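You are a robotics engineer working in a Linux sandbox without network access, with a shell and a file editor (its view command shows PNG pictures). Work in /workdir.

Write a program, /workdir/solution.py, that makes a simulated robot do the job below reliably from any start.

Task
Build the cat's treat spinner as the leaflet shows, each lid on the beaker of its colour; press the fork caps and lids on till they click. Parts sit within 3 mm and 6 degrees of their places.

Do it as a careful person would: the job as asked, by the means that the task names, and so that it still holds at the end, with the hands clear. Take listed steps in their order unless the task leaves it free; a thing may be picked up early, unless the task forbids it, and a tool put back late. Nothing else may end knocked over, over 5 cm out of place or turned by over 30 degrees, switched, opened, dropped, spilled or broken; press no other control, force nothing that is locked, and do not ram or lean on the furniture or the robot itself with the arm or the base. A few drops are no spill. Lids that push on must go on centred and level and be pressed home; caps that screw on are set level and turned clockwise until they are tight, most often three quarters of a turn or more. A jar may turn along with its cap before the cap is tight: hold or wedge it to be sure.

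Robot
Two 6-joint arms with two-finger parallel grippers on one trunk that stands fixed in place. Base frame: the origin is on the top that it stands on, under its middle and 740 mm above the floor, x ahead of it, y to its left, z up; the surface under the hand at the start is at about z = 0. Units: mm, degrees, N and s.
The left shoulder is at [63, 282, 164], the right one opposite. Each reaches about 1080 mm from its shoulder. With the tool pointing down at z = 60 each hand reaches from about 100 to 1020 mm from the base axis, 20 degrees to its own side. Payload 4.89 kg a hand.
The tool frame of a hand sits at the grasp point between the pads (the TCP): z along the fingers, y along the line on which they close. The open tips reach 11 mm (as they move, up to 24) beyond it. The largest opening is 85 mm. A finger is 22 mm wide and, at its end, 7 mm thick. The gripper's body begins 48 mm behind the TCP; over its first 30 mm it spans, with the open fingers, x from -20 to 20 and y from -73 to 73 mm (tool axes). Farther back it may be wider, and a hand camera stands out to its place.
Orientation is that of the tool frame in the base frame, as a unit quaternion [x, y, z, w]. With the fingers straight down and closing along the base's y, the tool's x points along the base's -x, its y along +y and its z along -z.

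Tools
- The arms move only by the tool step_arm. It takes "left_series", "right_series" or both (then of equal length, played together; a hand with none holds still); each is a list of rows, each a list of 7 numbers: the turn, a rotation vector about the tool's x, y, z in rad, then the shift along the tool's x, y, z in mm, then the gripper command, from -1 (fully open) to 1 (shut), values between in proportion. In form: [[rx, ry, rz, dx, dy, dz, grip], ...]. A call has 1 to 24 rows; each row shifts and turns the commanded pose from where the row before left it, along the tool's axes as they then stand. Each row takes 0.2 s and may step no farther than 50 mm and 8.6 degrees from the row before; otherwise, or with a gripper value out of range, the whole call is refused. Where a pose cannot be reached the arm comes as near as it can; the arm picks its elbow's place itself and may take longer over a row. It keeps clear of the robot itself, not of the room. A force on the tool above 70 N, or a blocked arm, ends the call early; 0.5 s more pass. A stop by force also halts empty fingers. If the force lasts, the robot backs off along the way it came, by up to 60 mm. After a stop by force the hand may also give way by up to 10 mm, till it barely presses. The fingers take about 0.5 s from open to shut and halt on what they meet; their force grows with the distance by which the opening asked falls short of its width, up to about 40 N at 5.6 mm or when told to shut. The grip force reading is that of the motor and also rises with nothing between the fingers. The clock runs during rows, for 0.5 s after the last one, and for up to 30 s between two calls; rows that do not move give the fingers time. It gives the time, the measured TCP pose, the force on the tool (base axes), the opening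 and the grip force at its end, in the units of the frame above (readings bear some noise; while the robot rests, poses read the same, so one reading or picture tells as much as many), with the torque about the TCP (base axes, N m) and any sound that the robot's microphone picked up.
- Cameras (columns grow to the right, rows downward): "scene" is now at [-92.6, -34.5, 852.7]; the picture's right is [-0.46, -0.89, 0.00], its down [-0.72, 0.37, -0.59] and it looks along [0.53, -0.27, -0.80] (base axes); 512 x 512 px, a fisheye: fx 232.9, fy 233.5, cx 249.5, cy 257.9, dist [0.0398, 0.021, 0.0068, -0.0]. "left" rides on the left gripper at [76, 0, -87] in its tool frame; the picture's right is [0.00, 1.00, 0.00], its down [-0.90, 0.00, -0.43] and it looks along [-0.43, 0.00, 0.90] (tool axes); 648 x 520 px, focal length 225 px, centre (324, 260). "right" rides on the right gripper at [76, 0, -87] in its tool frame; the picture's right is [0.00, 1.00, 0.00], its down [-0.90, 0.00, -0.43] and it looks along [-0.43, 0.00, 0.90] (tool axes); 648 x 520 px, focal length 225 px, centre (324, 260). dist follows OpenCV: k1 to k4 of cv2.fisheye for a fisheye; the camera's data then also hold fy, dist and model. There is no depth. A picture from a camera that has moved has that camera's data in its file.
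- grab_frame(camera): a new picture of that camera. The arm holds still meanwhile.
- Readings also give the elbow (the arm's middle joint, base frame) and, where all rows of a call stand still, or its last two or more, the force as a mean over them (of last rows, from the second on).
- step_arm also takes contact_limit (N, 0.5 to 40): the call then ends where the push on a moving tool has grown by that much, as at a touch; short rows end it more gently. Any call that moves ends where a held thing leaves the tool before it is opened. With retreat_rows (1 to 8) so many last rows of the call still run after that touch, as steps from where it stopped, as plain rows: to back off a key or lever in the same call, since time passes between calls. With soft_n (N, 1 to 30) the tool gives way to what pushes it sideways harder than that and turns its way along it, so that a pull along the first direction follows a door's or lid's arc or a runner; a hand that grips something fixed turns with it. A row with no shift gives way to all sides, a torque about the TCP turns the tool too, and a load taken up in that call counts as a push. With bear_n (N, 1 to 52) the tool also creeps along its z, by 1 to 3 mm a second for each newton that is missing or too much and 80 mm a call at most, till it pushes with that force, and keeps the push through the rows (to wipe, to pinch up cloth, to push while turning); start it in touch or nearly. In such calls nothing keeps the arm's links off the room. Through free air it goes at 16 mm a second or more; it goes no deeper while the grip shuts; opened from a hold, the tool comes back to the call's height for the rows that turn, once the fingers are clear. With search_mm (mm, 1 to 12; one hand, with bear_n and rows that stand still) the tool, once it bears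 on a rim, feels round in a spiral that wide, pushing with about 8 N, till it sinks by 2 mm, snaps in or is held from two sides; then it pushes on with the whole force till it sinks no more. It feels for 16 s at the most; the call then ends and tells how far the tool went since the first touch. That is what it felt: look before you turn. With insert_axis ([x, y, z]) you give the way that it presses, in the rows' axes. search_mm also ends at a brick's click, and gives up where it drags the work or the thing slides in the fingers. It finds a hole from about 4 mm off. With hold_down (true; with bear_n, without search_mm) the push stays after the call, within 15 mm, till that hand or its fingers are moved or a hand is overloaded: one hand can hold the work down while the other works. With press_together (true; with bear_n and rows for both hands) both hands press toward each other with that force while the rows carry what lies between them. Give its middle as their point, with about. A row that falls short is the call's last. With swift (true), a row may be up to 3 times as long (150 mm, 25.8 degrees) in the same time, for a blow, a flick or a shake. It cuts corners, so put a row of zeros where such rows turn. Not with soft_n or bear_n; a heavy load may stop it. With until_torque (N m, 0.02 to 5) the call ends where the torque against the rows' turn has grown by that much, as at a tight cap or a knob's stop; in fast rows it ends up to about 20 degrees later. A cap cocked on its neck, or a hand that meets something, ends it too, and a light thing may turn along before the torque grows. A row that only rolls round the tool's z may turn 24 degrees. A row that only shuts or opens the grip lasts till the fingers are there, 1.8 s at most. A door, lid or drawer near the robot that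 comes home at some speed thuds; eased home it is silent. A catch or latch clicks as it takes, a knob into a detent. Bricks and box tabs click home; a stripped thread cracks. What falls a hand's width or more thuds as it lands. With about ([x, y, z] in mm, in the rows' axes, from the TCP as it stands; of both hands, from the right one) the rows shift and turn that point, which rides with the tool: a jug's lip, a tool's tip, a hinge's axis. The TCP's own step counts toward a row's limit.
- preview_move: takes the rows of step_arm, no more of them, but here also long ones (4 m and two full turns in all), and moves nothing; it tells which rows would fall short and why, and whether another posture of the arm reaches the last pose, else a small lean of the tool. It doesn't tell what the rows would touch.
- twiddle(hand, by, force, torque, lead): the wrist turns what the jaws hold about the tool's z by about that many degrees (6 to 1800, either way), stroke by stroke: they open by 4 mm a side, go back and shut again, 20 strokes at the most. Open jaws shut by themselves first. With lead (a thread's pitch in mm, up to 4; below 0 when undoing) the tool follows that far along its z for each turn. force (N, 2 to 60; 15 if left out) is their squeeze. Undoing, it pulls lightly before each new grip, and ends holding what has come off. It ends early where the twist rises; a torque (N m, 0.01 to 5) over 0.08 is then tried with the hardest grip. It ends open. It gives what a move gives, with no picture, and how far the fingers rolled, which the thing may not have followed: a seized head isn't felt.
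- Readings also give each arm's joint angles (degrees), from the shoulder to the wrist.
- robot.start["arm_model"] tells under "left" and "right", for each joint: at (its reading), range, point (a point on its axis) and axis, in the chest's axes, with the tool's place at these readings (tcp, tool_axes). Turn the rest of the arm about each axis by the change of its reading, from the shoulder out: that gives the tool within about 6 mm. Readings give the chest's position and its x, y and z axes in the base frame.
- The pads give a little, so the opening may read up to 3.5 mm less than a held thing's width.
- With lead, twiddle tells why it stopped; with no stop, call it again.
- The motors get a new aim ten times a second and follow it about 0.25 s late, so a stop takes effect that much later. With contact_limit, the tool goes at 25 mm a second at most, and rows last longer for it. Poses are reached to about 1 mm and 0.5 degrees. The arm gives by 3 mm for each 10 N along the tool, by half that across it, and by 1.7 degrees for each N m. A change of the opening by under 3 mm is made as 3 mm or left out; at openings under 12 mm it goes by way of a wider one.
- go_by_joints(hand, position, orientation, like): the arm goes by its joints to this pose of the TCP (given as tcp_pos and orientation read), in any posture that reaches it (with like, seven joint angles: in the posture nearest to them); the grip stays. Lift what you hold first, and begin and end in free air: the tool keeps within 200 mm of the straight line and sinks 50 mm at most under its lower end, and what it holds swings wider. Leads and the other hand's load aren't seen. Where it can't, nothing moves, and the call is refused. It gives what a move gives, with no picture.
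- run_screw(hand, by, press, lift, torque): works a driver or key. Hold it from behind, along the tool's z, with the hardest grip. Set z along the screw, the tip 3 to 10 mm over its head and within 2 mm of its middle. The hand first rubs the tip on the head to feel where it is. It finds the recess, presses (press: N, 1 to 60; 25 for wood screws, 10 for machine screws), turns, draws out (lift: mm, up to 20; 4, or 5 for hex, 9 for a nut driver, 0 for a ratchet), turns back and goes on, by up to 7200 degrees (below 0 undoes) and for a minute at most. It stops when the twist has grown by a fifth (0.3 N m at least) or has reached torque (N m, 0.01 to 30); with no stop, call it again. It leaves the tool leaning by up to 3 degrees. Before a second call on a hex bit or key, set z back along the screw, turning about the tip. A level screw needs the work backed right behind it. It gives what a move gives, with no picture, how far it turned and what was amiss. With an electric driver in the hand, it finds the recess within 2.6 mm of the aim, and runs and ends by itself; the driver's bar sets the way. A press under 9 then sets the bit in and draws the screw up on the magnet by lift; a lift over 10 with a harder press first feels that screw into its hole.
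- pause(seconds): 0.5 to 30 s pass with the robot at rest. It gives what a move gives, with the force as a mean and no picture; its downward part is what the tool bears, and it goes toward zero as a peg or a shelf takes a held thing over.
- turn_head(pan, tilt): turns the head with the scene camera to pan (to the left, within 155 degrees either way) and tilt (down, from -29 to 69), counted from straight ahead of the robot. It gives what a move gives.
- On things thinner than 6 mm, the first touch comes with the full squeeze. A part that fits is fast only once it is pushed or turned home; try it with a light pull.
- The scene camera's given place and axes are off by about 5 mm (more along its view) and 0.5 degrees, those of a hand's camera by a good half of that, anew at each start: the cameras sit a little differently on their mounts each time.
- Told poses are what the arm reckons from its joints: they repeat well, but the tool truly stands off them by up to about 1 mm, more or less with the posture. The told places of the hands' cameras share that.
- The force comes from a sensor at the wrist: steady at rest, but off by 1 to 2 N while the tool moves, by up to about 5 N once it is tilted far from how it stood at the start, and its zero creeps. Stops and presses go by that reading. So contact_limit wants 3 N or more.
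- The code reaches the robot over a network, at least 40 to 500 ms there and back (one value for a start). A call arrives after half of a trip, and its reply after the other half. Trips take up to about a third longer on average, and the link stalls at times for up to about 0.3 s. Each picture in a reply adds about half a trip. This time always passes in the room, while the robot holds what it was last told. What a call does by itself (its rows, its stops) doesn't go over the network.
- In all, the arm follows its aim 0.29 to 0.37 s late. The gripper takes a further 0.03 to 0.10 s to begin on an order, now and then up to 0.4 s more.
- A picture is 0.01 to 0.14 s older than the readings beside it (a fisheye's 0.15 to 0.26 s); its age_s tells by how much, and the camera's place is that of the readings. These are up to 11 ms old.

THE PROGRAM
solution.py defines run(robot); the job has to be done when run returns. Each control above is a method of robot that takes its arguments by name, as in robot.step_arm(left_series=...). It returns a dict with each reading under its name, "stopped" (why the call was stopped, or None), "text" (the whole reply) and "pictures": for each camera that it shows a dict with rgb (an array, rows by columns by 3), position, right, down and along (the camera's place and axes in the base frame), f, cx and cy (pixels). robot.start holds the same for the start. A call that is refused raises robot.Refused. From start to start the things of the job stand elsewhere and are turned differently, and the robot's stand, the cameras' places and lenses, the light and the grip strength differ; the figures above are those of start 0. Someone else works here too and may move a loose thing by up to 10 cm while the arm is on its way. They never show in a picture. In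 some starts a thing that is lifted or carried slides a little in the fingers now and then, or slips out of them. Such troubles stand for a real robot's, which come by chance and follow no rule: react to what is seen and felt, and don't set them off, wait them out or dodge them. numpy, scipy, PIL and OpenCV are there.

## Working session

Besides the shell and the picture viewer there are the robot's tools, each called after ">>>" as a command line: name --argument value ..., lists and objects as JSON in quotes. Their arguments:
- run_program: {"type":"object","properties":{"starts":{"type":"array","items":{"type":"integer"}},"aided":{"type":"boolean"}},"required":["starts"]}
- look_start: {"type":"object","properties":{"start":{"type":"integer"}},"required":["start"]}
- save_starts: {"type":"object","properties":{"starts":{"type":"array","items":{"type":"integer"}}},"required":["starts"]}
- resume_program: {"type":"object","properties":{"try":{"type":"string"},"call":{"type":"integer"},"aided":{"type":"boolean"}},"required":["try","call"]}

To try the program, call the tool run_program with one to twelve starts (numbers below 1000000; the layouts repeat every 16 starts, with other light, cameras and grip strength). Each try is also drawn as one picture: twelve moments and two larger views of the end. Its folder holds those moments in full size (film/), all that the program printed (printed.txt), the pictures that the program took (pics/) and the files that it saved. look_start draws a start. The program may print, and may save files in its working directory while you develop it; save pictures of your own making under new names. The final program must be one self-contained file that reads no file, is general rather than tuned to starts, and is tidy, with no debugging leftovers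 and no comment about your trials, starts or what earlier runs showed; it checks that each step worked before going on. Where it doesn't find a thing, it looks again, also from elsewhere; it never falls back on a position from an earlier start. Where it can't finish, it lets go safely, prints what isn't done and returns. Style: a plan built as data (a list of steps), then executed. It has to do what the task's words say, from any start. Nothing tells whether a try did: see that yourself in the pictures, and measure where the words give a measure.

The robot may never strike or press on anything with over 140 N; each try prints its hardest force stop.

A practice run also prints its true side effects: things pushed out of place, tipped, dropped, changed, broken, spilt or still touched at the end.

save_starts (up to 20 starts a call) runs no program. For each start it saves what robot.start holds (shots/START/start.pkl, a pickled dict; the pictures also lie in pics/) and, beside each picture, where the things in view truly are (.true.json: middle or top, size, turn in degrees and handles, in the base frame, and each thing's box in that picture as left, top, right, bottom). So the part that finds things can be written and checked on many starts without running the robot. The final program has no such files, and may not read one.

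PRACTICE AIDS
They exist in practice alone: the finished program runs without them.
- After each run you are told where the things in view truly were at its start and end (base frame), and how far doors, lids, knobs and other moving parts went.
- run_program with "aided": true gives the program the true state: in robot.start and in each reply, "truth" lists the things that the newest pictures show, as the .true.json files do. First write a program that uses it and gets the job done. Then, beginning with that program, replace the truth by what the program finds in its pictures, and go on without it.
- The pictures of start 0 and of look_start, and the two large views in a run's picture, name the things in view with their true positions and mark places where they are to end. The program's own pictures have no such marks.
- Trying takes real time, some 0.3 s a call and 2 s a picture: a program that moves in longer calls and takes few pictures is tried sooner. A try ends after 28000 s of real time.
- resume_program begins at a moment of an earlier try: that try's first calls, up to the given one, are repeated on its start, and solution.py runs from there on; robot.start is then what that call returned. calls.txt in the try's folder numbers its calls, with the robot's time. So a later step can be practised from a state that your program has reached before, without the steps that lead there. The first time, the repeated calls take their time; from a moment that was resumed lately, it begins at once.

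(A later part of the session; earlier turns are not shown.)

```bash
cd /workdir && cat dev/src/30_shapes.py dev/src/40_view.py
```

```text
# ---------------------------------------------------------------- the things and their shapes

COLOURS = ("red", "yellow", "blue")
SOCKETS_X, SOCKETS_Y, RECESS_Y = 86.1 * np.array([-1.5, -0.5, 0.5, 1.5]), 30.0, -46.0
BASE_TOP, PIN_HEIGHT = 27.0, 56.0
ALL_FACES, MOST_FACES = ("side", "top", "bottom"), 34


def oblong(length, width, x=0.0, y=0.0):
    return np.array([(-1, -1), (1, -1), (1, 1), (-1, 1)]) * (length / 2, width / 2) + (x, y)


def circle(radius, corners=24):
    angles = np.arange(corners) * 2 * np.pi / corners
    return radius * np.c_[np.cos(angles), np.sin(angles)]


class Prism:
    """A convex outline drawn up along z, with a paint on some of its faces.

    Its edges are rows of a point, the edge's direction and, for both faces that meet there, the
    normal (zero if unpainted) and the way into the face. A clockwise outline makes a hole.
    """

    def __init__(self, outline, low, high, paint, faces=ALL_FACES, pose=np.eye(4)):
        here = np.c_[outline, np.zeros(len(outline))]
        spans = np.roll(here, -1, 0) - here
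        along = unit(spans)
        out = np.cross(along, UP)
        side, top, bottom = (float(face in faces) for face in ALL_FACES)
        rows = []
        for i, corner in enumerate(here):
            rows += self._edge(corner + high * UP, spans[i], side * out[i], top * UP, -UP, -out[i])
            rows += self._edge(corner + low * UP, spans[i], side * out[i], -bottom * UP, UP, -out[i])
            rows += self._edge(corner + low * UP, (high - low) * UP, side * out[i],
                               side * out[i - 1], along[i], -along[i - 1])
        rotation, origin = pose[:3, :3], pose[:3, 3]
        self.paint, self.edges = paint, np.array(rows) @ rotation.T
        self.edges[:, 0] += origin
        self.corners = apply(pose, np.vstack([here + low * UP, here + high * UP]))
        normals = np.vstack([out, UP, -UP]) @ rotation.T
        offsets = np.r_[dot(out, here), high, -low] + normals @ origin
        self.planes = np.resize(np.c_[normals, offsets], (MOST_FACES, 4))

    @staticmethod
    def _edge(start, span, *faces):
        length = np.linalg.norm(span)
        count = int(np.clip(length / 3 if length < 60 else length / 12, 1, 16))
        return [(start + span * (k + 1) / (count + 1), span / length, *faces) for k in range(count)]


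class Shape:
    """What a kind of thing looks like, the room it takes up, and the ways in which it can rest.

    Its marks tell its two ends apart: rows of a face's normal and of two points on that face that
    differ in tone.
    """

    def __init__(self, prisms, blocks, rests, yaws, marks=()):
        self.marks = np.array(marks, float).reshape(-1, 3, 3)
        self.prisms, self.blocks, self.rests, self.yaws = prisms, blocks, rests, yaws
        self.edges = np.vstack([p.edges for p in prisms])
        self.edge_paints = np.concatenate([[p.paint] * len(p.edges) for p in prisms])
        self.planes = np.array([p.planes for p in prisms])
        self.paints = np.array([p.paint for p in prisms])
        self.corners = np.vstack([p.corners for p in prisms])
        self.middle = (self.corners.min(0) + self.corners.max(0)) / 2
        self.radius = np.linalg.norm(self.corners - self.middle, axis=1).max()

    def probes(self):
        """Points just within the shape, which show its paints, and points just outside it, which
        do not: a list of (paint, points, weight)."""
        groups, depth = [], 2.0 + self.radius / 60
        paints = sorted(set(self.paints) - {"white"})
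        for paint in paints:
            edges = self.edges[self.edge_paints == paint]
            out = unit(edges[:, 2] + edges[:, 3])
            around = edges[:, 0] + 2.2 * depth * out
            gap = np.min([block_distance(around, block) for block in self.blocks], axis=0)
            groups += [(paint, edges[:, 0] - depth * out, 1 / len(paints)),
                       (paint, around[gap > depth], -1 / len(paints))]
        return groups

    def outline(self, count=60):
        """Some points that span the shape."""
        points = np.vstack([self.corners, self.edges[:, 0]])
        chosen = [0]
        gaps = np.full(len(points), np.inf)
        while len(chosen) < count:
            gaps = np.minimum(gaps, np.linalg.norm(points - points[chosen[-1]], axis=1))
            chosen.append(gaps.argmax())
        return points[chosen]

    def hits(self, eye, rays):
        """At which multiple of its length each ray enters each prism; infinite where it misses."""
        speed = np.einsum("pk,sfk->psf", rays, self.planes[..., :3])
        times = (self.planes[..., 3] - self.planes[..., :3] @ eye) / np.where(speed, speed, 1e-12)
        enters = np.where(speed < 0, times, -np.inf).max(2)
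        leaves = np.where(speed >= 0, times, np.inf).min(2)
        return np.where((enters < leaves) & (leaves > 0), enters, np.inf)

    def resting(self, rotation, x=0.0, y=0.0, support=0.0):
        """The pose with this rotation that has the middle over x, y and stands on the support."""
        place = np.array([x, y, 0]) - rotation[:3, :3] @ self.middle
        place[2] = support - (self.corners @ rotation[2, :3]).min()
        return frame(rotation[:3, :3], place)


def slab(length, width, low, high, rounding=0.0):
    return Block(shift(z=(low + high) / 2), np.array([length, width, high - low]) / 2, rounding)


def beaker_shape(colour):
    axle = shift(z=PIN_HEIGHT) @ turn("y", 90)
    prisms = [Prism(circle(25), 0, 79, "bare", ("side", "bottom")),
              Prism(circle(25, 32), 79, 80, "white", ("top",)),
              Prism(circle(22, 32)[::-1], 79, 80, "white", ("top",)),
              Prism(circle(25.6), 48, 64, colour, ("side",))]
    for end in (axle, turn("z", 180) @ axle):
        prisms += [Prism(circle(6.5, 12), 25, 33, colour, pose=end),
                   Prism(circle(4, 12), 33, 41, colour, pose=end)]
    blocks = [slab(50, 50, 0, 80, 25), slab(83, 12, PIN_HEIGHT - 6, PIN_HEIGHT + 6)]
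    lying = [turn("x", 90) @ turn("z", roll) for roll in (-28, 0, 28)]
    return Shape(prisms, blocks, [np.eye(4)] + lying + [turn("x", 180)], range(0, 180, 10))


def recess_marks(outline, mouth, depth, span):
    """Marks on the wall and the floor of a recess, which goes in from a height by a signed depth."""
    way = np.sign(depth) * UP
    inward = np.cross(UP, unit(np.c_[np.roll(outline, -1, 0) - outline, np.zeros(len(outline))]))
    corners = np.c_[(np.roll(outline, -1, 0) + outline) / 2, np.full(len(outline), mouth + depth)]
    return [(unit(across - 0.7 * way), corner - span * way, corner + span * across)
            for corner, across in zip(corners, inward)]


def cap_shape():
    rests = [np.eye(4), turn("x", 90), turn("y", 90)]
    return Shape([Prism(oblong(23.5, 36.8), 0, 17, "dark")], [slab(23.5, 36.8, 0, 17)], rests,
                 range(0, 180, 15), recess_marks(oblong(18, 30.5), 0, 6, 2.5))


def lid_shape(colour):
    marks = recess_marks(circle(25.4), 0, 7.3, 1.3) + recess_marks(circle(25.4), 16, -5, 1.3)
    return Shape([Prism(circle(28.4, 32), 0, 16, colour)], [slab(56.8, 56.8, 0, 16, 28.4)],
                 [np.eye(4), turn("x", 90)], range(0, 180, 15), marks)


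def trough_shape():
    outline = np.vstack([oblong(197, 50), oblong(200, 47)])[[0, 1, 5, 6, 2, 3, 7, 4]]
    prisms = [Prism(outline, 0, 22, "teal"), Prism(oblong(195, 45)[::-1], 21, 22, "white", ("top",))]
    return Shape(prisms, [slab(200, 50, 0, 22)], [np.eye(4), turn("x", 90)], range(0, 180, 5))


def upright_shape():
    prisms = [Prism(oblong(18, 30), 0, 95, "light")]
    prisms += [Prism(oblong(18, 10.4, 0, y), 95, 113, "light") for y in (-9.8, 9.8)]
    prisms += [Prism(oblong(18, 9.2, -104)[::-1], 8, 9, "white", ("top",), turn("z", yaw) @ turn("y", 90))
               for yaw in (0, 180)]
    rests = [np.eye(4), turn("x", 90), turn("y", 90), turn("x", 180)]
    marks = [((side, 0, 0), (9 * side, 0, z), (9 * side, y, z))
             for side in (-1, 1) for y in (-10, 10) for z in (100, 104, 108)]
    marks += [(UP, (x, 0, 113), (x, y, 113)) for x in (-4, 0, 4) for y in (-10, 10)]
    return Shape(prisms, [slab(18, 30, 0, 113)], rests, range(0, 180, 12), marks)


def base_shape():
    outlines = [oblong(320, 170), oblong(202, 52, 0, RECESS_Y)[::-1]]
    outlines += [oblong(18.5, 30.4, x, SOCKETS_Y)[::-1] for x in SOCKETS_X]
    prisms = [Prism(outline, 0, BASE_TOP, "bright", ("top",)) for outline in outlines]
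    return Shape(prisms, [slab(320, 170, 0, BASE_TOP)], [np.eye(4)], range(0, 360, 3))


def leaflet_shape():
    sheet = shift(y=-96.5) @ turn("x", -26.8)
    blocks = [Block(sheet @ shift(0, 30, 148.5), np.array([210, 30, 148.5]), 0.0),
              Block(shift(0, 55, 100), np.array([210, 45, 100]), 0.0), slab(420, 193, 0, 6)]
    prisms = [Prism(oblong(420, 3, 0, 1.5), 0, 297, "bare", pose=sheet),
              Prism(oblong(420, 193), 0, 2, "bare")]
    return Shape(prisms, blocks, [np.eye(4)], range(0, 360, 3))


class Thing:
    """Something on the table. Its pose is None while it is not found, and near tells where it was
    lost; its seat is its pose on the base once it is built in."""

    def __init__(self, kind, shape, colour=None):
        self.kind, self.shape, self.colour = kind, shape, colour
        self.name = f"{colour} {kind}" if colour else kind
        self.pose = self.near = self.seat = None

    @property
    def middle(self):
        return apply(self.pose, self.shape.middle)

    def blocks(self):
        return [Block(self.pose @ b.pose, b.half, b.rounding) for b in self.shape.blocks]


def make_things():
    upright, cap = upright_shape(), cap_shape()
    things = [Thing("base", base_shape()), Thing("leaflet", leaflet_shape()),
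              Thing("trough", trough_shape())]
    things += [Thing("lid", lid_shape(colour), colour) for colour in COLOURS]
    things += [Thing("beaker", beaker_shape(colour), colour) for colour in COLOURS]
    return things + [Thing("upright", upright) for _ in range(4)] + [Thing("cap", cap) for _ in range(4)]
# ---------------------------------------------------------------- pictures

CAMERA_MOUNT = twist(np.array([76.35, 0.0, -86.6, -19.99, -19.99, 88.36]))
GRIPPER_ROW, MASK_STEP = 420, 4


def ramp(values, zero, one, most=1):
    return np.clip((values - zero) / (one - zero), 0, most)


def wood_nearby(colours, wood):
    """The colour of the wood round each pixel, as a smooth map."""
    def spread(image):
        small = cv2.resize(image.astype(np.float32), None, fx=0.125, fy=0.125,
                           interpolation=cv2.INTER_AREA)
        return cv2.resize(cv2.GaussianBlur(small, (0, 0), 3), wood.shape[::-1])

    usual = np.median(colours[wood], axis=0)
    return (spread(colours * wood[..., None]) + 0.05 * usual) / (spread(wood) + 0.05)[..., None]


def paint_maps(rgb, clear):
    """How much each pixel looks like each paint, judged against the wood of the table."""
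    logs = np.log(cv2.GaussianBlur(rgb.astype(np.float32), (0, 0), 0.7) + 8)
    colours = np.dstack([logs[..., 0] - logs[..., 1], logs[..., 2] - logs[..., 1], logs.mean(2)])
    warm, cool, level = colours.transpose(2, 0, 1)
    wood = clear & (warm > 0.08) & (warm < 0.5) & (cool < -0.1) & (cool > -1.1) & (level > 3.6)
    wood = wood if wood.sum() > 500 else clear
    warm, cool, level = (colours - np.median(colours[wood], axis=0)).transpose(2, 0, 1)
    wood = wood & (np.abs(cool - 0.3 * level + 0.17) < 0.29) & (np.abs(warm - 0.06) < 0.13)
    warm, cool, level = (colours - wood_nearby(colours, wood if wood.any() else clear)).transpose(2, 0, 1)
    pale = cool - 0.3 * np.maximum(level, -1.2)
    maps = dict(red=ramp(warm, 0.25, 0.55), blue=ramp(cool, 0.5, 0.7) * ramp(warm, -0.25, -0.45),
                teal=ramp(warm, -0.28, -0.48) * ramp(cool, 0.7, 0.55),
                yellow=ramp(pale, -0.22, -0.55, 5) * ramp(warm, 0.12, 0.05))
    coloured = np.minimum(np.maximum.reduce(list(maps.values())), 1)
    other = ramp(np.maximum(pale, -1.5 * warm), 0.06, 0.17)
    dark = ramp(cool - 0.5 * level, 0.3, 0.46) * ramp(level, 0.35, 0.15)
    maps.update(bare=np.maximum(coloured, other), light=other * (1 - coloured) * (1 - dark),
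                dark=other * (1 - coloured) * dark, bright=level / 0.45)
    tint = np.dstack([warm + 0.17, 0 * warm, cool - 0.32])
    maps["white"] = (level + tint.min(2) - tint.mean(2)) / 0.3
    around = cv2.morphologyEx(np.ascontiguousarray(level), cv2.MORPH_CLOSE, np.ones((25, 25)))
    maps["hole"] = ramp(around - level, 0.35, 0.9) * ramp(cool, 0.25, 0.12) * (1 - coloured)
    return {name: values.astype(np.float32) for name, values in maps.items()}


class View:
    """A picture from a hand's camera; mounts holds how far each camera is off its told place."""

    def __init__(self, picture, hand, mounts, opening, capsules):
        axes = np.c_[picture["right"], picture["down"], picture["along"]]
        self.told = frame(Rotation.from_matrix(axes).as_matrix(), picture["position"])
        self.tool = self.told @ inverse(CAMERA_MOUNT)
        self.hand, self.mounts, self.rgb = hand, mounts, picture["rgb"]
        self.focal, self.centre = picture["f"], np.array([picture["cx"], picture["cy"]]) - 0.5
        self.clear = self._clear_of_robot(opening, capsules)
        self.paint = paint_maps(self.rgb, self.clear > 0)
        self.tones = cv2.GaussianBlur(self.rgb.astype(np.float32), (0, 0), 0.6)

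    @property
    def pose(self):
        return self.told @ self.mounts[self.hand]

    def project(self, points):
        local = apply(inverse(self.pose), points)
        return self.centre + self.focal * local[..., :2] / np.maximum(local[..., 2:], 1.0)

    def sees(self, pixels):
        """Whether these pixels lie in the picture and show no part of the robot."""
        return sample(self.clear, pixels, cv2.INTER_NEAREST) > 0

    def _clear_of_robot(self, opening, capsules):
        height, width = self.rgb.shape[:2]
        pixels = np.dstack(np.meshgrid(np.arange(0, width, MASK_STEP), np.arange(0, height, MASK_STEP)))
        slopes = (pixels + (MASK_STEP - 1) / 2 - self.centre) / self.focal
        rays = unit(np.dstack([slopes, np.ones(pixels.shape[:2])])).astype(np.float32)
        balls = [(centre, radius + 8) for start, end, radius in capsules for centre in
                 np.linspace(start, end, int(2 * np.linalg.norm(end - start) / radius) + 2)]
        centres = apply(inverse(self.pose), [centre for centre, _ in balls])
        tangents = dot(centres, centres) - np.array([radius for _, radius in balls]) ** 2
        near = tangents > 0
        hidden = (rays @ centres[near].T.astype(np.float32) > np.sqrt(tangents[near])).any(2)
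        clear = cv2.resize((~hidden).view(np.uint8), (width, height), interpolation=cv2.INTER_NEAREST)
        half, tip = opening / 2, tip_reach(opening)
        pad = [(x, y, z) for x in (-12, 12) for y in (half - 0.5, half + 8) for z in (tip + 1, tip - 38)]
        links = [(x, y, z) for x, sides, z in ((14, (half - 2, half + 24), tip - 40),
                                               (20, (12, 46 + half / 1.5), -62))
                 for x in (-x, x) for y in sides]
        for corners, side in itertools.product((pad, links), (-1, 1)):
            self._blank(clear, apply(self.tool, np.multiply(corners, (1, side, 1))))
        clear[GRIPPER_ROW:] = clear[:4] = clear[:, :4] = clear[:, -4:] = 0
        return clear

    def keep_to_table(self, low, high):
        """Disregard the pixels that look past the table."""
        pixels = np.dstack(np.meshgrid(*map(np.arange, self.clear.shape[::-1])))
        rays = np.dstack([(pixels - self.centre) / self.focal, np.ones(self.clear.shape)]) @ self.pose[:3, :3].T
        spots = self.pose[:2, 3] - rays[..., :2] * self.pose[2, 3] / np.minimum(rays[..., 2:], -1e-3)
        self.clear[~((spots > low + 8) & (spots < high - 8)).all(2)] = 0

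    def _blank(self, mask, corners):
        pixels = np.clip(self.project(corners), -2e4, 2e4).round().astype(np.int32)
        cv2.fillConvexPoly(mask, cv2.convexHull(pixels), 0)

    def clear_of(self, things):
        """The pixels that show neither the robot nor these things."""
        clear = self.clear.copy()
        for thing in things:
            for prism in thing.shape.prisms:
                self._blank(clear, apply(thing.pose, prism.corners))
        return cv2.erode(clear, np.ones((5, 5)))


def sample(image, pixels, method=cv2.INTER_LINEAR):
    """The image's values at rows of pixel places."""
    places = np.clip(pixels, -1e4, 1e4).astype(np.float32).reshape(len(pixels), -1, 2)
    values = cv2.remap(image, places, None, method)
    return values.reshape(pixels.shape[:-1] + image.shape[2:])
```

```bash
cd /workdir && cat dev/src/42_fit.py dev/src/44_find.py dev/src/46_world.py
```

```text
# ---------------------------------------------------------------- fitting shapes to pictures

Match = namedtuple("Match", "points slopes misses weights")
Body = namedtuple("Body", "things pivot slack")
ON_TABLE, ANYHOW = np.array([20, 20, 0, 0, 0, 20.0]), np.array([20, 20, 20, 20, 20, 20.0])
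MOUNT_SLACK = np.array([4, 4, 4, 0.5, 0.5, 0.5])
SEARCH_STEP, EDGE_SPAN = 0.5, 3


def open_edges(view, thing, scene):
    """The places where the thing's paints should be seen to end: points, paints, pixels, and the
    direction in the picture from outside the paint to inside."""
    edges, eye = thing.shape.edges, view.pose[:3, 3]
    facing = dot(edges[:, 2:4], apply(inverse(thing.pose), eye) - edges[:, :1]) > 0
    border = facing[:, 0] != facing[:, 1]
    edges, paints = edges[border], thing.shape.edge_paints[border]
    inward = np.where(facing[border, :1], edges[:, 4], edges[:, 5]) @ thing.pose[:3, :3].T
    points = apply(thing.pose, edges[:, 0])
    across = unit(np.cross(edges[:, 1] @ thing.pose[:3, :3].T, points - eye))
    across *= np.sign(dot(across, inward))[:, None]
    pixels = view.project(points)
    tangents = view.project(points + 0.1 * edges[:, 1] @ thing.pose[:3, :3].T) - pixels
    normals = unit(tangents[:, ::-1] * (-1, 1))
    normals *= np.sign(dot(normals, view.project(points + 0.1 * across) - pixels))[:, None]
    if not len(points):
        return points, paints, pixels, normals
    seen = view.sees(pixels + 2 * normals) & view.sees(pixels - 2 * normals)
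    gap = 1.5 * np.linalg.norm(points - eye, axis=1, keepdims=True) / view.focal
    for other in scene:
        seen[seen] = ~spoils(other, thing, eye, points[seen], (gap * across)[seen], paints[seen])
    return points[seen], paints[seen], pixels[seen], normals[seen]


def spoils(other, thing, eye, points, inward, paints):
    """Which of a thing's edge points the other thing hides, or backs with a like paint."""
    spoilt = np.zeros(len(points), bool)
    near = np.linalg.norm(np.cross(unit(points - eye), other.middle - eye), axis=1) < other.shape.radius + 4
    if not near.any() or other is thing and other.kind == "base":
        return spoilt
    local, paints = inverse(other.pose), paints[near, None]
    start = apply(local, eye)
    outer, inner = (other.shape.hits(start, apply(local, points[near] + side * inward[near]) - start)
                    for side in (-1, 0 if other is thing else 1))
    solid = other.shape.paints[None]
    alike = ((solid == paints) | (paints == "bare") | (paints == "bright")
             | (paints == "light") & (solid == "bare")) & (solid != "bright") & (solid != "white")
    nearest = inner if other is thing else np.minimum(outer, inner)
    hidden = nearest < 1 - 2 / np.linalg.norm(points[near] - eye, axis=1, keepdims=True)
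    spoilt[near] = (hidden | alike & np.isfinite(outer)).any(1)
    return spoilt


def match_edges(view, thing, scene, reach):
    """For each open edge point, the edge that the picture shows within so many pixels of it."""
    points, paints, pixels, normals = open_edges(view, thing, scene)
    if not len(points):
        return Match(points, points, np.zeros(0), np.zeros(0))
    count = int(reach / SEARCH_STEP) + 1
    offsets = SEARCH_STEP * np.arange(-count - EDGE_SPAN, count + EDGE_SPAN + 1)
    lines = pixels[:, None] + offsets[:, None] * normals[:, None]
    paint = np.zeros(lines.shape[:2], np.float32)
    for name in set(paints):
        paint[paints == name] = sample(view.paint[name], lines[paints == name])
    rise = np.clip(paint[:, 2 * EDGE_SPAN:] - paint[:, :-2 * EDGE_SPAN], 0, 1)
    colours = sample(view.tones, lines)[:, EDGE_SPAN - 1:1 - EDGE_SPAN]
    change = np.linalg.norm(colours[:, 2:] - colours[:, :-2], axis=2)
    offsets = offsets[EDGE_SPAN:-EDGE_SPAN]
    peaks = (change[:, 1:-1] >= change[:, :-2]) & (change[:, 1:-1] >= change[:, 2:])
    merit = peaks * (rise * np.sqrt(change) / (1 + 0.5 * (offsets / reach) ** 2))[:, 1:-1]
    rows, best = np.arange(len(points)), merit.argmax(1) + 1
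    before, peak, after = (change[rows, best + k] for k in (-1, 0, 1))
    fraction = np.clip(0.5 * (before - after) / np.minimum(before - 2 * peak + after, -1e-6), -1, 1)
    weights = (merit.max(1) > 0) * ramp(rise[rows, best], 0.12, 0.5)
    local = apply(inverse(view.pose), points)
    slopes = np.c_[normals, -dot(normals, local[:, :2]) / local[:, 2]] * view.focal / local[:, 2:]
    return Match(points, slopes @ view.pose[:3, :3].T, offsets[best] + SEARCH_STEP * fraction, weights)


def leverage(match, pivot):
    """How many pixels each matched point moves for a twist about the pivot."""
    turning = np.radians(np.cross(match.points - pivot[:3, 3], match.slopes))
    return np.c_[match.slopes @ pivot[:3, :3], turning @ pivot[:3, :3]]


def loose(thing, slack=ON_TABLE):
    return Body([thing], shift(*thing.middle), slack)


def fit(views, bodies, scene, reaches=(6, 4, 2.5, 2), calibrate=False):
    """Move each body, within its slack, till its edges lie on those of the pictures. With
    calibrate, the cameras' mounts are corrected too. Returns how far each unknown is in doubt."""
    hands = sorted({view.hand for view in views}) if calibrate else []
    slack = np.concatenate([body.slack for body in bodies] + [MOUNT_SLACK] * len(hands))
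    moved, stiffness = np.zeros(len(slack)), np.diag(1 / np.maximum(slack, 1e-4) ** 2)
    for reach in reaches:
        tables, misses, weights = [], [], []
        for view, (b, body) in itertools.product(views, enumerate(bodies)):
            for thing in body.things:
                match = match_edges(view, thing, scene, reach)
                table = np.zeros((len(match.points), len(slack) // 6, 6))
                table[:, b] = leverage(match, body.pivot)
                if calibrate:
                    table[:, len(bodies) + hands.index(view.hand)] = -leverage(match, view.pose)
                tables.append(table.reshape(-1, len(slack)))
                misses.append(match.misses)
                weights.append(match.weights)
        table, misses, weights = np.vstack(tables), np.concatenate(misses), np.concatenate(weights)
        change = np.zeros(len(slack))
        for scale in np.geomspace(reach / 2, reach / 5, 5):
            trusted = table.T * weights / (1 + ((misses - table @ change) / scale) ** 2)
            normal = trusted @ table + stiffness
            change = np.linalg.solve(normal, trusted @ misses - stiffness @ moved)
        moved += change
        steps = [twist(step) for step in change.reshape(-1, 6)]
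        for body, step in zip(bodies, steps):
            for thing in body.things:
                thing.pose = body.pivot @ step @ inverse(body.pivot) @ thing.pose
        for hand, step in zip(hands, steps[len(bodies):]):
            views[0].mounts[hand] = views[0].mounts[hand] @ step
    return np.sqrt(np.diag(np.linalg.inv(normal))).reshape(-1, 6)


def evidence(views, things, scene):
    """The share of the things' open edges that the pictures bear out, and how many are open."""
    matches = [match_edges(view, thing, scene, 2.5) for view in views for thing in things]
    borne = np.concatenate([m.weights * ramp(np.abs(m.misses), 2.2, 1.0) for m in matches])
    return borne.sum() / (len(borne) + 2), len(borne)


def mark_contrast(views, thing, pose):
    """How strongly the pictures show the thing's marks where they would be in this pose."""
    normals, points = thing.shape.marks[:, 0] @ pose[:3, :3].T, apply(pose, thing.shape.marks[:, 1:])
    total, count = 0.0, 1e-3
    for view in views:
        sight, pixels = view.pose[:3, 3] - points[:, 0], view.project(points)
        weights = np.maximum(dot(unit(sight), normals) - 0.3, 0) * view.sees(pixels).all(1)
        weights *= (200 / np.linalg.norm(sight, axis=1)) ** 2
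        tones = np.log(sample(view.tones, pixels) + 8)
        total, count = total + np.abs(weights @ (tones[:, 0] - tones[:, 1])).max(), count + weights.sum()
    return total / (count + 0.3)
# ---------------------------------------------------------------- searching the pictures

CELL, LAYER, LAYERS = 4.0, 8.0, 17
AGREEMENT = (0.35, 0.85)
Guess = namedtuple("Guess", "score pose")


class Votes:
    """How far the views agree that a paint fills each cell of a grid over part of the table."""

    def __init__(self, views, low, high):
        self.views, self.low = views, np.array(low[:2])
        axes = [np.arange(low[k], high[k], CELL) for k in (0, 1)] + [3 + LAYER * np.arange(LAYERS)]
        cells = np.stack(np.meshgrid(*axes, indexing="ij"), -1).transpose(2, 0, 1, 3)
        self.size = cells.shape[:3]
        self.pixels = [view.project(cells.reshape(-1, self.size[2], 3)).astype(np.float32)
                       for view in views]

    def grids(self, paints, hiding):
        """A grid for each paint, from the pixels that none of the hiding things covers."""
        sums = {paint: np.zeros(self.pixels[0].shape[:2], np.float32) for paint in paints}
        counts = 0.0
        for view, pixels in zip(self.views, self.pixels):
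            clear = view.clear_of(hiding).astype(np.float32)
            counts = counts + cv2.remap(clear, pixels, None, cv2.INTER_NEAREST)
            for paint in paints:
                sums[paint] += cv2.remap(np.minimum(view.paint[paint], clear), pixels, None, cv2.INTER_LINEAR)
        trust = np.minimum(counts / min(len(self.views), 3), 1)
        return {paint: (trust * ramp(total / np.maximum(counts, 1), *AGREEMENT)).reshape(self.size)
                for paint, total in sums.items()}

    def guesses(self, grids, probes, poses):
        """The places where a thing may stand in one of these poses, the best first."""
        pad = int(max(np.abs(apply(np.array(poses), p)[..., :2]).max() for _, p, _ in probes) / CELL) + 2
        grids = {paint: np.pad(grid, ((0, 0), (pad, pad), (pad, pad))) for paint, grid in grids.items()}
        _, rows, columns = self.size
        best, which = np.zeros((rows, columns), np.float32), np.zeros((rows, columns), int)
        for index, pose in enumerate(poses):
            score = np.zeros_like(best)
            for paint, points, weight in probes:
                cells = np.round((apply(pose, points) - (0, 0, 3)) / (CELL, CELL, LAYER)).astype(int)
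                cells = cells[cells[:, 2] < LAYERS] + (pad, pad, 0)
                total = np.zeros_like(best)
                for (i, j, k), count in zip(*np.unique(np.maximum(cells, 0), axis=0, return_counts=True)):
                    total += grids[paint][k, i:i + rows, j:j + columns] * np.float32(count)
                score += total * np.float32(weight / max(len(cells), 1))
            which[score > best] = index
            best = np.maximum(best, score)
        peaks = np.argwhere((best == cv2.dilate(best, np.ones((9, 9)))) & (best > 0.1))
        return [Guess(best[peak], shift(*(self.low + CELL * np.array(peak))) @ poses[which[peak]])
                for peak in sorted(map(tuple, peaks), key=lambda peak: -best[peak])]
# ---------------------------------------------------------------- what stands where

TABLE_LENGTH, TABLE_DEPTH, LEFT_WALL_GAP = 1400.0, 850.0, 170.0
SURE, LIKELY, GONE = 0.62, 0.45, 0.3
NEARLY_FLAT, IN_SEAT = np.array([20, 20, 1.0, 0.15, 0.15, 20]), np.array([0.6, 0.6, 8, 2, 2, 2])


def tilt_of(pose):
    return angle_between(pose[:3, 2], UP)


def levelled(pose):
    return flat(pose[0, 3], pose[1, 3], yaw_of(pose))


class World:
    """The table and the things on it, as far as the pictures have shown them."""

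    def __init__(self):
        self.things = make_things()
        self.base = self.things[0]
        self.mounts = {hand: np.eye(4) for hand in HANDS}
        self.far, self.left, self.measured = 2000.0, 2000.0, False

    def known(self, *skip):
        return [t for t in self.things if t.pose is not None and t not in skip]

    def lost(self):
        return [t for t in self.things if t.pose is None and t.seat is None]

    def loose(self):
        return [t for t in self.known() if t.seat is None]

    def built_in(self):
        return [t for t in self.things if t.seat is not None]

    def part_in(self, seat):
        return next((t for t in self.things if t.seat is seat), None)

    def group(self, thing):
        """The thing with all that moves with it."""
        return [thing] + (self.built_in() if thing is self.base else [])

    def put(self, thing, pose):
        thing.pose = pose
        for part in self.group(thing)[1:]:
            part.pose = None if pose is None else pose @ part.seat

    def lose(self, thing):
        thing.near = thing.middle
        self.put(thing, None)

    def blocks(self, *skip):
        walls = [Block(shift(x=self.far + 100), np.array([100, 3000, 3000]), 0.0),
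                 Block(shift(y=self.left + LEFT_WALL_GAP + 100), np.array([3000, 100, 3000]), 0.0)]
        return walls + [block for thing in self.known(*skip) for block in thing.blocks()]

    def bounds(self):
        return np.array([self.far - TABLE_DEPTH, self.left - TABLE_LENGTH]), np.array([self.far, self.left])

    def measure_table(self, views):
        """Find the table's far and left edges, beyond which the walls stand."""
        along, across = np.arange(450.0, 1100, 4), np.arange(0.0, 1, 0.01)
        strips = [np.dstack(np.broadcast_arrays(along[:, None], 1000 * across - 550, 0)),
                  np.dstack(np.broadcast_arrays(450 * across + 130, along[:, None], 0))]
        edges = []
        for points in strips:
            pixels = [view.project(points) for view in views]
            seen = [view.sees(p) for view, p in zip(views, pixels)]
            wood = sum(s * (1 - sample(v.paint["bare"], p)) for v, p, s in zip(views, pixels, seen))
            share = np.percentile(wood / np.maximum(sum(seen), 1), 75, axis=1)
            edges.append(along[np.cumsum(share - 0.5).argmax()])
        (self.far, self.left), self.measured = edges, True
        for view in views:
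            view.keep_to_table(*self.bounds())

    def search(self, views, middle=None, span=None, passes=((SURE, False), (LIKELY, True))):
        """Look for the lost things: on the whole table, or within a span of a place. Each pass
        tells the evidence needed and whether things may rest in unusual ways."""
        low, high = self.bounds()
        if middle is not None:
            low, high = np.maximum(low, middle[:2] - span), np.minimum(high, middle[:2] + span)
        if (high - low).min() < 4 * CELL:
            return
        votes = Votes(views, low, high)
        for needed, anyhow in passes:
            for name in dict.fromkeys(t.name for t in self.lost()):
                lost = [t for t in self.lost() if t.name == name]
                for pose in self._candidates(votes, lost[0], len(lost), anyhow):
                    if lost and self._confirm(views, lost[0], pose, needed):
                        lost.pop(0)

    def _probes(self, thing):
        if thing is not self.base:
            return thing.shape.probes()
        parts = self.built_in()
        probes = [(paint, apply(part.seat, points), weight / len(parts))
                  for part in parts for paint, points, weight in part.shape.probes()]
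        if not any(part.kind == "upright" for part in parts):
            for spots, weight in (([(3, 8), (-3, 8), (3, -8), (-3, -8)], 1.0),
                                  ([(20, 0), (-20, 0), (0, 26), (0, -26)], -1.0)):
                points = [(x + dx, SOCKETS_Y + dy, BASE_TOP) for x in SOCKETS_X for dx, dy in spots]
                probes.append(("hole", np.array(points), weight))
        return probes

    def _candidates(self, votes, thing, count, anyhow):
        """Fitted poses that the thing may have, the best first: standing on the table as usual,
        or resting anyhow on the table or the base."""
        shape, probes, guesses = thing.shape, self._probes(thing), []
        grids = votes.grids({paint for paint, _, _ in probes}, self.known(self.base))
        rests = shape.rests if anyhow else shape.rests[:1]
        supports = [0.0, BASE_TOP - 3] if len(rests) > 1 and self.base.pose is not None else [0.0]
        for support, rest in itertools.product(supports, rests):
            poses = [shape.resting(turn("z", yaw) @ rest, support=support) for yaw in shape.yaws]
            guesses += votes.guesses(grids, probes, poses)[:count + 1]
        guesses.sort(key=lambda guess: -guess.score)
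        found = [self._try(votes.views, thing, guess.pose) for guess in guesses[:(count + 1) * (1 + 2 * anyhow)]]
        self.put(thing, None)
        return [pose for _, pose in sorted(found, key=lambda entry: -entry[0])]

    def _try(self, views, thing, pose):
        """Fit the thing from a guessed pose, and turned from it; the best evidence and its pose."""
        usual = tilt_of(pose) < 1 and abs(pose[2, 3]) < 1
        spins = [0] if thing.shape.radius > 100 else [0, 45, -45, 90] if usual else [0, 180]
        best, mounts = (0.0, pose), dict(self.mounts)
        for spin in spins:
            middle = apply(best[1], thing.shape.middle)
            self.put(thing, shift(*middle) @ turn("z", spin) @ shift(*-middle) @ best[1])
            group, scene = self.group(thing), self.known()
            fit(views, [Body(group, shift(*middle), ON_TABLE)], scene, (8, 5, 3), calibrate=thing is self.base)
            if not usual and evidence(views, group, scene)[0] > 0.2:
                self.fit_freely(views, thing)
                self._slide_along(views, thing)
            merit = evidence(views, group, scene)[0] + 0.1 * usual
            self.mounts.update(mounts)
            best = max(best, (merit, thing.pose), key=lambda entry: entry[0])
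            if not 0.3 < best[0] < 0.85:
                break
        return best

    def _slide_along(self, views, thing):
        """Where a thing fits only in part, try whether it lies farther along its length."""
        def merit(pose):
            thing.pose = pose
            return evidence(views, [thing], self.known())[0]

        start, length = thing.pose, np.eye(3)[np.ptp(thing.shape.corners, axis=0).argmax()]
        if 0.3 < merit(start) < 0.7 and thing.shape.radius > 40:
            thing.pose = max((start @ shift(*(along * length)) for along in range(-56, 57, 4)), key=merit)
            self.fit_freely(views, thing)

    def fit_freely(self, views, thing):
        """Fit a thing that may lie or lean anyhow; lay it flat where it is nearly so."""
        fit(views, [loose(thing, ANYHOW)], self.known(), (7, 5, 3, 2))
        up = thing.pose[2, :3]
        axis = np.eye(3)[np.abs(up).argmax()] * np.sign(up[np.abs(up).argmax()])
        if thing.kind in ("beaker", "lid") and abs(up[2]) < 0.7:
            axis = unit(up * (1, 1, 0))
        lean = np.cross(thing.pose[:3, :3] @ axis, UP)
        laid = thing.shape.resting(twist(np.r_[0, 0, 0, np.degrees(lean)]) @ thing.pose, *thing.middle[:2])
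        if angle_between(up, axis) < 4 and abs((laid - thing.pose)[2, 3]) < 4:
            thing.pose = laid
            fit(views, [loose(thing)], self.known(), (3, 2))

    def _confirm(self, views, thing, pose, needed):
        self.put(thing, pose)
        free = all(block_distance(thing.middle, b) > 2 for other in self.known(*self.group(thing))
                   for b in other.blocks()) or thing is self.base
        if free and thing is self.base:
            fit(views, [Body(self.group(thing), shift(*thing.middle), ON_TABLE)], self.known(),
                calibrate=not self.built_in())
        merit, count = evidence(views, self.group(thing), self.known())
        if not (free and merit > needed and count > 20):
            self.put(thing, None)
            return False
        flipped = thing.pose @ shift(*thing.shape.middle) @ turn("x", 180) @ shift(*-thing.shape.middle)
        if (len(thing.shape.marks)
                and mark_contrast(views, thing, flipped) > mark_contrast(views, thing, thing.pose) + 0.1):
            thing.pose = flipped
        return True

    def calibrate(self, views):
        """Fit the cameras' mounts and all loose things together."""
        things = [t for t in self.known() if t.kind != "leaflet" and t.seat is None]
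        fit(views, [loose(t) for t in things], self.known(), (4, 3, 2, 2), calibrate=True)

    def track(self, views, thing):
        """Fit a thing anew. False, leaving it as it was, if the last view does not show it there."""
        before, group, slack = thing.pose, self.group(thing), ON_TABLE
        if thing is self.base:
            self.put(thing, levelled(before))
            slack = NEARLY_FLAT
        elif thing.kind == "lid" and tilt_of(before) < 5:
            slack = ON_TABLE * (1, 1, 1, 1, 1, 0)
        fit(views, [Body(group, shift(*thing.middle), slack)], self.known(), (9, 5, 3, 2))
        merit, count = evidence(views[-1:], group, self.known())
        there = merit > LIKELY and count > 12
        if not there:
            self.put(thing, before)
        return there

    def missed(self, views, *skip):
        """The loose things near the camera which these pictures should show but do not."""
        gone = []
        for thing in self.loose():
            near = [view for view in views if np.linalg.norm(thing.middle - view.pose[:3, 3]) < 400]
            if near and thing not in skip and thing.kind != "leaflet":
                merit, count = evidence(near, self.group(thing), self.known())
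                if merit < GONE and count > 30 and not self.track(near, thing):
                    gone.append(thing)
        return gone

    def sits(self, views, thing):
        """Whether the pictures show a built-in part in its seat."""
        self.track(views, self.base)
        seat = thing.pose = self.base.pose @ thing.seat
        fit(views, [Body([thing], shift(*thing.middle), IN_SEAT)], self.known(), (8, 5, 3, 2))
        off, merit = untwist(inverse(seat) @ thing.pose), evidence(views, [thing], self.known())[0]
        thing.pose = seat
        return (merit > GONE and off[2] < 4 and np.linalg.norm(off[:2]) < 3
                and np.linalg.norm(off[3:5]) < min(6, 180 / thing.shape.radius))

    def crowding(self, thing, within=45):
        """The loose parts near a thing, the nearest first."""
        gaps = {other: min(block_distance(apply(other.pose, other.shape.outline()), b).min() for b in thing.blocks())
                for other in self.loose() if other is not thing and other.kind not in ("base", "leaflet")}
        return sorted((other for other in gaps if gaps[other] < within), key=gaps.get)

    def leaning_on(self, thing):
        """The loose parts that rest on this one."""
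        return [other for other in self.crowding(thing, 5) if np.abs(other.pose[2, :3]).max() < 0.998]
```

```bash
cd /workdir && cat dev/src/50_rig.py dev/src/60_planner.py
```

```text
# ---------------------------------------------------------------- moving the arms

ROW_MM, ROW_DEGREES, CALL_ROWS = 48.0, 8.3, 24


class Rig:
    """The robot, with what was last asked of each arm and what it last read."""

    def __init__(self, robot):
        self.robot, self.reply, self.clicks = robot, robot.start, 0
        self.offset = {hand: np.eye(4) for hand in HANDS}
        self.asked = {hand: self.pose(hand) for hand in HANDS}
        self.opening = {hand: FULL_OPENING for hand in HANDS}

    def pose(self, hand):
        rotation = Rotation.from_quat(self.reply[hand + "_orientation"]).as_matrix()
        return frame(rotation, self.reply[hand + "_tcp_pos"]) @ self.offset[hand]

    def width(self, hand):
        return self.reply[hand + "_grip_width"]

    def correct(self, hand, tool):
        """From now on read the hand's pose so that it agrees with this finer measure of it."""
        change = inverse(self.pose(hand)) @ tool
        self.offset[hand], self.asked[hand] = self.offset[hand] @ change, self.asked[hand] @ change

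    def picture(self, hand):
        return self._listen(self.robot.grab_frame(camera=hand))["pictures"][hand]

    def step(self, hand, poses, **options):
        """One call of step_arm; True if it ran to its end."""
        self.reply = self._listen(self.robot.step_arm(**{hand + "_series": self._rows(hand, poses)}, **options))
        whole = not (self.reply["stopped"] or "out of reach" in self.reply["text"])
        lag = np.abs(untwist(inverse(poses[-1]) @ self.pose(hand))) / np.repeat([1.5, 0.5], 3)
        if not whole or "bear_n" in options:
            self.asked[hand] = self.pose(hand)
        elif "contact_limit" in options:
            self.asked[hand] = poses[-1]
        else:
            self.asked[hand] = blend(poses[-1], self.pose(hand), 1.0 if lag.max() > 1 else 0.25)
        return whole

    def follow(self, hand, way, pace=ROW_MM, **options):
        """Move through these poses in rows of at most pace mm; True if the hand got there."""
        poses = self._paced([self.asked[hand]] + list(way), pace)
        return all(self.step(hand, poses[i:i + CALL_ROWS], **options)
                   for i in range(0, len(poses), CALL_ROWS))

    def grip(self, hand, opening):
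        self.opening[hand] = min(opening, FULL_OPENING)
        self.step(hand, [self.asked[hand]])
        return self.width(hand)

    def reachable(self, hand, pose):
        """Whether the robot itself finds the straight way to this pose within its reach."""
        rows = self._rows(hand, self._paced([self.asked[hand], pose], 20)[:CALL_ROWS])
        return "fall short" not in self.robot.preview_move(**{hand + "_series": rows})["text"]

    def _listen(self, reply):
        self.clicks += any(word in str(reply.get("heard")) for word in ("snap", "click"))
        return reply

    def _rows(self, hand, poses):
        grip = 1 - 2 * self.opening[hand] / FULL_OPENING
        steps = [untwist(inverse(a) @ b) for a, b in zip([self.asked[hand]] + poses, poses)]
        return [np.radians(s[3:]).tolist() + s[:3].tolist() + [float(grip)] for s in steps]

    @staticmethod
    def _paced(way, pace):
        steps = np.array([untwist(inverse(a) @ b) for a, b in zip(way, way[1:])])
        cost = np.maximum(np.linalg.norm(steps[:, :3], axis=1) / pace,
                          np.linalg.norm(steps[:, 3:], axis=1) / ROW_DEGREES) + 1e-6
        marks = np.linspace(0, cost.sum(), int(np.ceil(cost.sum())) + 1)[1:-1]
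        places = np.interp(marks, np.r_[0, np.cumsum(cost)], np.arange(len(way)))
        return [blend(way[int(p)], way[int(p) + 1], p % 1) for p in places] + [way[-1]]
# ---------------------------------------------------------------- choosing grasps and places

Hold = namedtuple("Hold", "point yaw width cost seats")
Grasp = namedtuple("Grasp", "pose width cost seats stands")
Move = namedtuple("Move", "cost hand thing grasp width park goal")
Put = namedtuple("Put", "cost goal park")

# Where the pads may take each kind of part; with some holds it can only be set down elsewhere.
HOLDS = dict(
    trough=[Hold((x, 0, 17), 0, 50, abs(x) / 25, True) for x in range(-80, 81, 20)],
    upright=[Hold((0, 0, z), yaw, width, abs(z - 100) / 40 + yaw / 90, z == 100)
             for z in (100, 56, 14) for yaw, width in ((0, 30), (90, 18))],
    beaker=[Hold((0, 0, z), yaw, 50, (70 - z) / 40 + (yaw > 0), (z, yaw) == (70, 0))
            for z, step in ((70, 30), (28, 15), (14, 15)) for yaw in range(0, 180, step)],
    cap=[Hold((0, 0, 10), 0, 36.8, 0, True), Hold((0, 0, 10), 90, 24, 1, False)],
    lid=[Hold((0, 0, 10), 0, 56.8, 0, True)])
LOWEST_TIPS = dict(trough=11.0, upright=3.0, beaker=3.0, cap=3.5, lid=3.5)
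PRESS_OPENING = dict(cap=12.0, lid=30.0)
BITE, PLAY, MOST_TILT, MOST_SEATING_TILT = 12.0, 14.0, 62.0, 45.0
FAR_LOOKS, NEAR_LOOK, LIFT, HOVER = (130.0, 75.0), 45.0, 14.0, 55.0
SWITCH_COST, FAILURE_COST = 0.4, 4.0
# Where an idle hand may wait: the arm's turn toward the middle, the hand's reach and its height.
PARKS = [(0, 360, 400), (-25, 360, 400), (-50, 360, 400), (25, 360, 400), (0, 230, 580), (30, 230, 580),
         (-90, 360, 400)]


def raised(tool, width, floor):
    """The tool pose, raised where that is needed to keep the finger tips above a floor."""
    corners = [(x, y, tip_reach(width)) for x in (-PAD_HALF, PAD_HALF) for y in (-width / 2 - 7, width / 2 + 7)]
    return shift(z=max(floor - apply(tool, corners)[:, 2].min(), 0)) @ tool


def rest_for(shape, tool):
    """How a part so held can be set down with a steep hand: standing, or else on its side."""
    over = twist(np.r_[0, 0, 0, 90 * unit(tool[:3, 1] * (1, 1, 0))])
    return shape.resting(next((rest for rest in (np.eye(4), over) if steep(rest @ tool)), inverse(over)))


def clears_table(tool, width):
    balls = hand_balls(width + PLAY)
    return (apply(tool, balls[:, :3])[:, 2] - balls[:, 3]).min() > 1


@functools.cache
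def grasps_of(kind, shape):
    """Tool poses in the part's frame with which it can be set down again, the handiest first."""
    grasps = []
    for hold, tilt in itertools.product(HOLDS[kind], range(-150, 151, 15)):
        tool = tool_pose(*hold.point, hold.yaw, tilt) @ shift(z=BITE - tip_reach(hold.width))
        rest, stands = rest_for(shape, tool), abs(tilt) <= MOST_TILT
        tool = raised(rest @ tool, hold.width, LOWEST_TIPS[kind] if stands else 3.0)
        cost = hold.cost + (abs(tilt) / 15) ** 1.3 * (1.3 if tilt > 0 else 0.9)
        if clears_table(tool, hold.width):
            seats = hold.seats and abs(tilt) <= MOST_SEATING_TILT
            grasps.append(Grasp(inverse(rest) @ tool, hold.width, cost, seats, stands))
    return sorted(grasps, key=lambda grasp: grasp.cost)


def spins_of(thing):
    """The turns about its axis that leave a part as it was."""
    return [turn("z", yaw) for yaw in range(0, 360, 15 if thing.kind == "lid" else 180)]


def steep(tool):
    """Whether the fingers point down well enough and close nearly level."""
    return angle_between(tool[:3, 2], -UP) <= MOST_TILT and abs(tool[2, 1]) < 0.2


def park_pose(hand, park):
    pan, reach, height = park
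    x, y, z = apply(flat(*SHOULDER[:2], pan), (reach, WRIST_SIDEWAYS, height)) * MIRROR[hand]
    return tool_pose(x, y, z, pan * MIRROR[hand][1])


class Planner:
    """Picks the hand, the grasp and the other arm's place for each move of a part."""

    def __init__(self, world, rig):
        self.world, self.rig, self.failures, self.busy = world, rig, [], None
        self.parked = {hand: PARKS[0] for hand in HANDS}

    def space(self, hand, opening, other_pose=None, skip=(), load=None):
        other = [] if other_pose is None else arm_capsules(OTHER[hand], other_pose, FULL_OPENING)
        capsules = MAST + [(a, b, radius + ARM_MARGIN) for a, b, radius in other]
        return Space(hand, self.rig.pose(hand), opening, self.world.blocks(*skip), capsules, load)

    def parks(self, hand):
        """The places where an idle arm can wait, the handiest first."""
        room = self.space(hand, FULL_OPENING).room([park_pose(hand, park) for park in PARKS])
        pan = np.degrees(joints_for(hand, [self.rig.pose(hand)])[0, 0])
        return list(itertools.compress(PARKS, room >= AMPLE_ROOM)) or [(pan, 230, 580)]

    def hemming(self):
        """The loose parts that keep an arm from turning on its foot."""
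        return [thing for thing in self.world.loose() if thing.kind in HOLDS and np.isfinite(
            [free_pans(hand, self.rig.pose(hand), thing.blocks()) for hand in HANDS]).any()]

    def roomiest(self, hand, opening, ways, skip=()):
        """Of some ways, each a list of tool poses: the best one's cost, its index and the other
        arm's place."""
        ways, best = np.array(ways), (np.inf, None, None)
        rolls = np.nan_to_num(np.abs(joints_for(hand, ways[:, 0])[:, 5]))
        handicaps = 0.2 * rolls + [self._failed(hand, way[0]) for way in ways]
        alone = self.space(hand, opening, skip=skip).room(ways[:, 0]) >= LEAST_ROOM
        parks, present = self.parks(OTHER[hand]) if alone.any() else [], self.parked[OTHER[hand]]
        for park in sorted(parks, key=lambda park: park != present):
            bother = SWITCH_COST * (park != present)
            hopeful = np.flatnonzero(alone & (handicaps + bother < best[0] - 0.5))
            if not len(hopeful):
                break
            space = self.space(hand, opening, park_pose(OTHER[hand], park), skip)
            room = space.room(ways[hopeful].reshape(-1, 4, 4)).reshape(len(hopeful), -1).min(1)
            costs = np.where(room < LEAST_ROOM, np.inf, np.maximum(AMPLE_ROOM - room, 0))
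            costs += handicaps[hopeful] + bother
            if costs.min() < best[0]:
                best = (costs.min(), hopeful[costs.argmin()], park)
        return best

    def _failed(self, hand, tool):
        gaps = [np.abs(untwist(inverse(pose) @ tool)) for h, pose in self.failures if h == hand]
        return FAILURE_COST * sum(gap[:3].max() < 12 and gap[3:].max() < 12 for gap in gaps)

    def pick(self, hand, thing, grasp):
        """The best way to take a thing with this grasp, as a move without a goal; or None."""
        tools = [thing.pose @ spin @ grasp.pose for spin in spins_of(thing)]
        tools = np.array([raised(tool, grasp.width, 3.0) for tool in tools if steep(tool)])
        if len(tools):
            space = self.space(hand, grasp.width + PLAY, skip=[thing])
            tools = tools[space.room(shift(z=LIFT) @ tools) >= LEAST_ROOM]
        for extra, far in enumerate(FAR_LOOKS if len(tools) else ()):
            ways = [[tool @ shift(z=-back) for back in (0, 12, *np.linspace(25, far, 4))] for tool in tools]
            cost, index, park = self.roomiest(hand, grasp.width + PLAY, ways)
            if index is not None:
                cost += 3 * extra + SWITCH_COST * (hand != self.busy)
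                return Move(cost, hand, thing, inverse(thing.pose) @ tools[index], grasp.width, park, None)
        return None

    def put(self, move, goals):
        """The best of these poses for the part, given how it is held; its cost is infinite if the
        hand cannot bring it to any."""
        goals = [goal for goal in goals if steep(goal @ move.grasp)]
        if not goals:
            return Put(np.inf, None, None)
        tools = [goal @ move.grasp for goal in goals]
        ways = [[shift(z=rise) @ tool for rise in (0, 25, HOVER + 20)] + [tool @ shift(z=-60)] for tool in tools]
        cost, index, park = self.roomiest(move.hand, move.width + PLAY, ways, skip=[move.thing])
        return Put(cost, None if index is None else goals[index], park)

    def seats(self, thing, grasp, seat):
        """The poses in which a part so held fills its seat."""
        goals = [self.world.base.pose @ seat @ spin for spin in spins_of(thing)]
        if thing.kind == "lid":
            goals = [goal for goal in goals if abs((goal @ grasp)[:3, 1] @ self.world.base.pose[:3, 0]) < 0.13]
        return goals

    def direct(self, thing, seat, ceiling=np.inf):
        """The best move that takes a thing straight to its seat; or None."""
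        best = None
        for grasp, hand in itertools.product(grasps_of(thing.kind, thing.shape), HANDS):
            move = grasp.seats and grasp.cost < ceiling and self.pick(hand, thing, grasp)
            if move and grasp.cost + move.cost < ceiling:
                cost = grasp.cost + move.cost + self.put(move, self.seats(thing, move.grasp, seat)).cost
                if cost < ceiling:
                    best, ceiling = move._replace(cost=cost), cost
        return best

    def press(self, thing):
        """The best way to set the finger tips on top of a built-in part, as a move; or None."""
        opening, top, moves = PRESS_OPENING[thing.kind], thing.shape.corners[:, 2].max(), []
        for hand, tilt in itertools.product(HANDS, (0, -15, 15, -30, 30)):
            tool = tool_pose(0, 0, top, 0, tilt) @ shift(-PAD_HALF * np.sign(tilt), 0, -tip_reach(opening))
            move = Move(0, hand, thing, tool, opening, None, None)
            put = self.put(move, self.seats(thing, tool, thing.seat))
            cost = put.cost + abs(tilt) / 4 + (hand != self.busy)
            moves += [move._replace(cost=cost, park=put.park, goal=put.goal)] if np.isfinite(cost) else []
        return min(moves, key=lambda move: move.cost, default=None)

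    def free_spots(self, thing):
        """Places on the table that are well clear of all else, the handiest first."""
        low, high = self.world.bounds()
        spots = np.array([(x, y, 10) for x in np.arange(low[0] + 90, high[0] - 90, 30)
                          for y in np.arange(low[1] + 90, high[1] - 90, 30)])
        gap = np.min([block_distance(spots, b) for b in self.world.blocks(thing)], axis=0)
        gap -= np.linalg.norm(thing.shape.corners[:, :2], axis=1).max()
        reach = np.sort([np.linalg.norm((spots - SHOULDER * MIRROR[hand])[:, :2], axis=1) for hand in HANDS], 0)
        cost = (ramp(gap, 75, 25) * 3 + ramp(reach[0], 360, 230) * 3 + ramp(reach[1], 650, 900) * 2
                + ramp(np.linalg.norm(spots[:, :2], axis=1), 300, 150) * 3
                + np.linalg.norm(spots - thing.middle, axis=1) / 300)
        chosen, free = [], (gap > 25) & (reach[0] > 245)
        for spot in spots[free][np.argsort(cost[free])]:
            if len(chosen) < 6 and all(np.linalg.norm(spot - other) > 70 for other in chosen):
                chosen.append(spot)
        return chosen

    def picks(self, thing, standing):
        """Moves that take a thing so that it can be set down standing, or only on its side."""
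        for grasp, hand in itertools.product(grasps_of(thing.kind, thing.shape), HANDS):
            move = grasp.stands == standing and self.pick(hand, thing, grasp)
            if move:
                yield move._replace(cost=move.cost + grasp.cost)

    def relay(self, thing, seat=None):
        """A move that sets a thing down in a free place, standing or else on its side; or None."""
        moves = (move for standing in (True, False) for move in
                 sorted(itertools.islice(self.picks(thing, standing), 8 if standing else 3), key=lambda move: move.cost))
        return next(filter(None, (self.set_down(move, seat) for move in moves)), None)

    def set_down(self, move, seat=None):
        """The move with a free place on the table as its goal, from which the part can be brought
        on toward a seat; or None."""
        rest = rest_for(move.thing.shape, move.grasp)
        for spot in self.free_spots(move.thing):
            goals = [flat(*spot[:2], yaw) @ rest for yaw in range(0, 360, 30)]
            for _ in range(2):
                goal = self.put(move, goals).goal
                if goal is None:
                    break
                if seat is None or self._leads_on(move.thing, goal, seat):
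                    return move._replace(goal=goal)
                goals = [other for other in goals if abs((other @ inverse(goal))[0, 0]) < 0.8]
        return None

    def _leads_on(self, thing, pose, seat):
        before, thing.pose = thing.pose, pose
        move = self.direct(thing, seat) if tilt_of(pose) < 1 else next(self.picks(thing, True), None)
        thing.pose = before
        return move is not None

    def viewpoints(self, hand, place, load=None, skip=()):
        """Tool poses from which a hand's camera sees a place from near by and from several sides."""
        tools = np.array([tool_pose(*place[:2], 30, yaw, pitch) @ shift(aside, 0, -back)
                          for yaw in range(0, 360, 30)
                          for pitch, aside, back in ((0, 60, 190), (-25, 0, 220), (20, 0, 220))])
        space = self.space(hand, FULL_OPENING, park_pose(OTHER[hand], self.parked[OTHER[hand]]), skip, load)
        tools = tools[space.room(tools) >= AMPLE_ROOM]
        sides = unit(apply(tools, CAMERA_MOUNT[:3, 3]) - place)[:, :2]
        chosen, gaps = [], np.linalg.norm(sides, axis=1)
        while len(chosen) < 4 and (gaps > 0.25).any():
            chosen.append(gaps.argmax())
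            gaps = np.minimum(gaps + (len(chosen) == 1), np.linalg.norm(sides - sides[chosen[-1]], axis=1))
        return sorted(tools[chosen], key=lambda tool: joints_for(hand, [tool])[0, 5])
```

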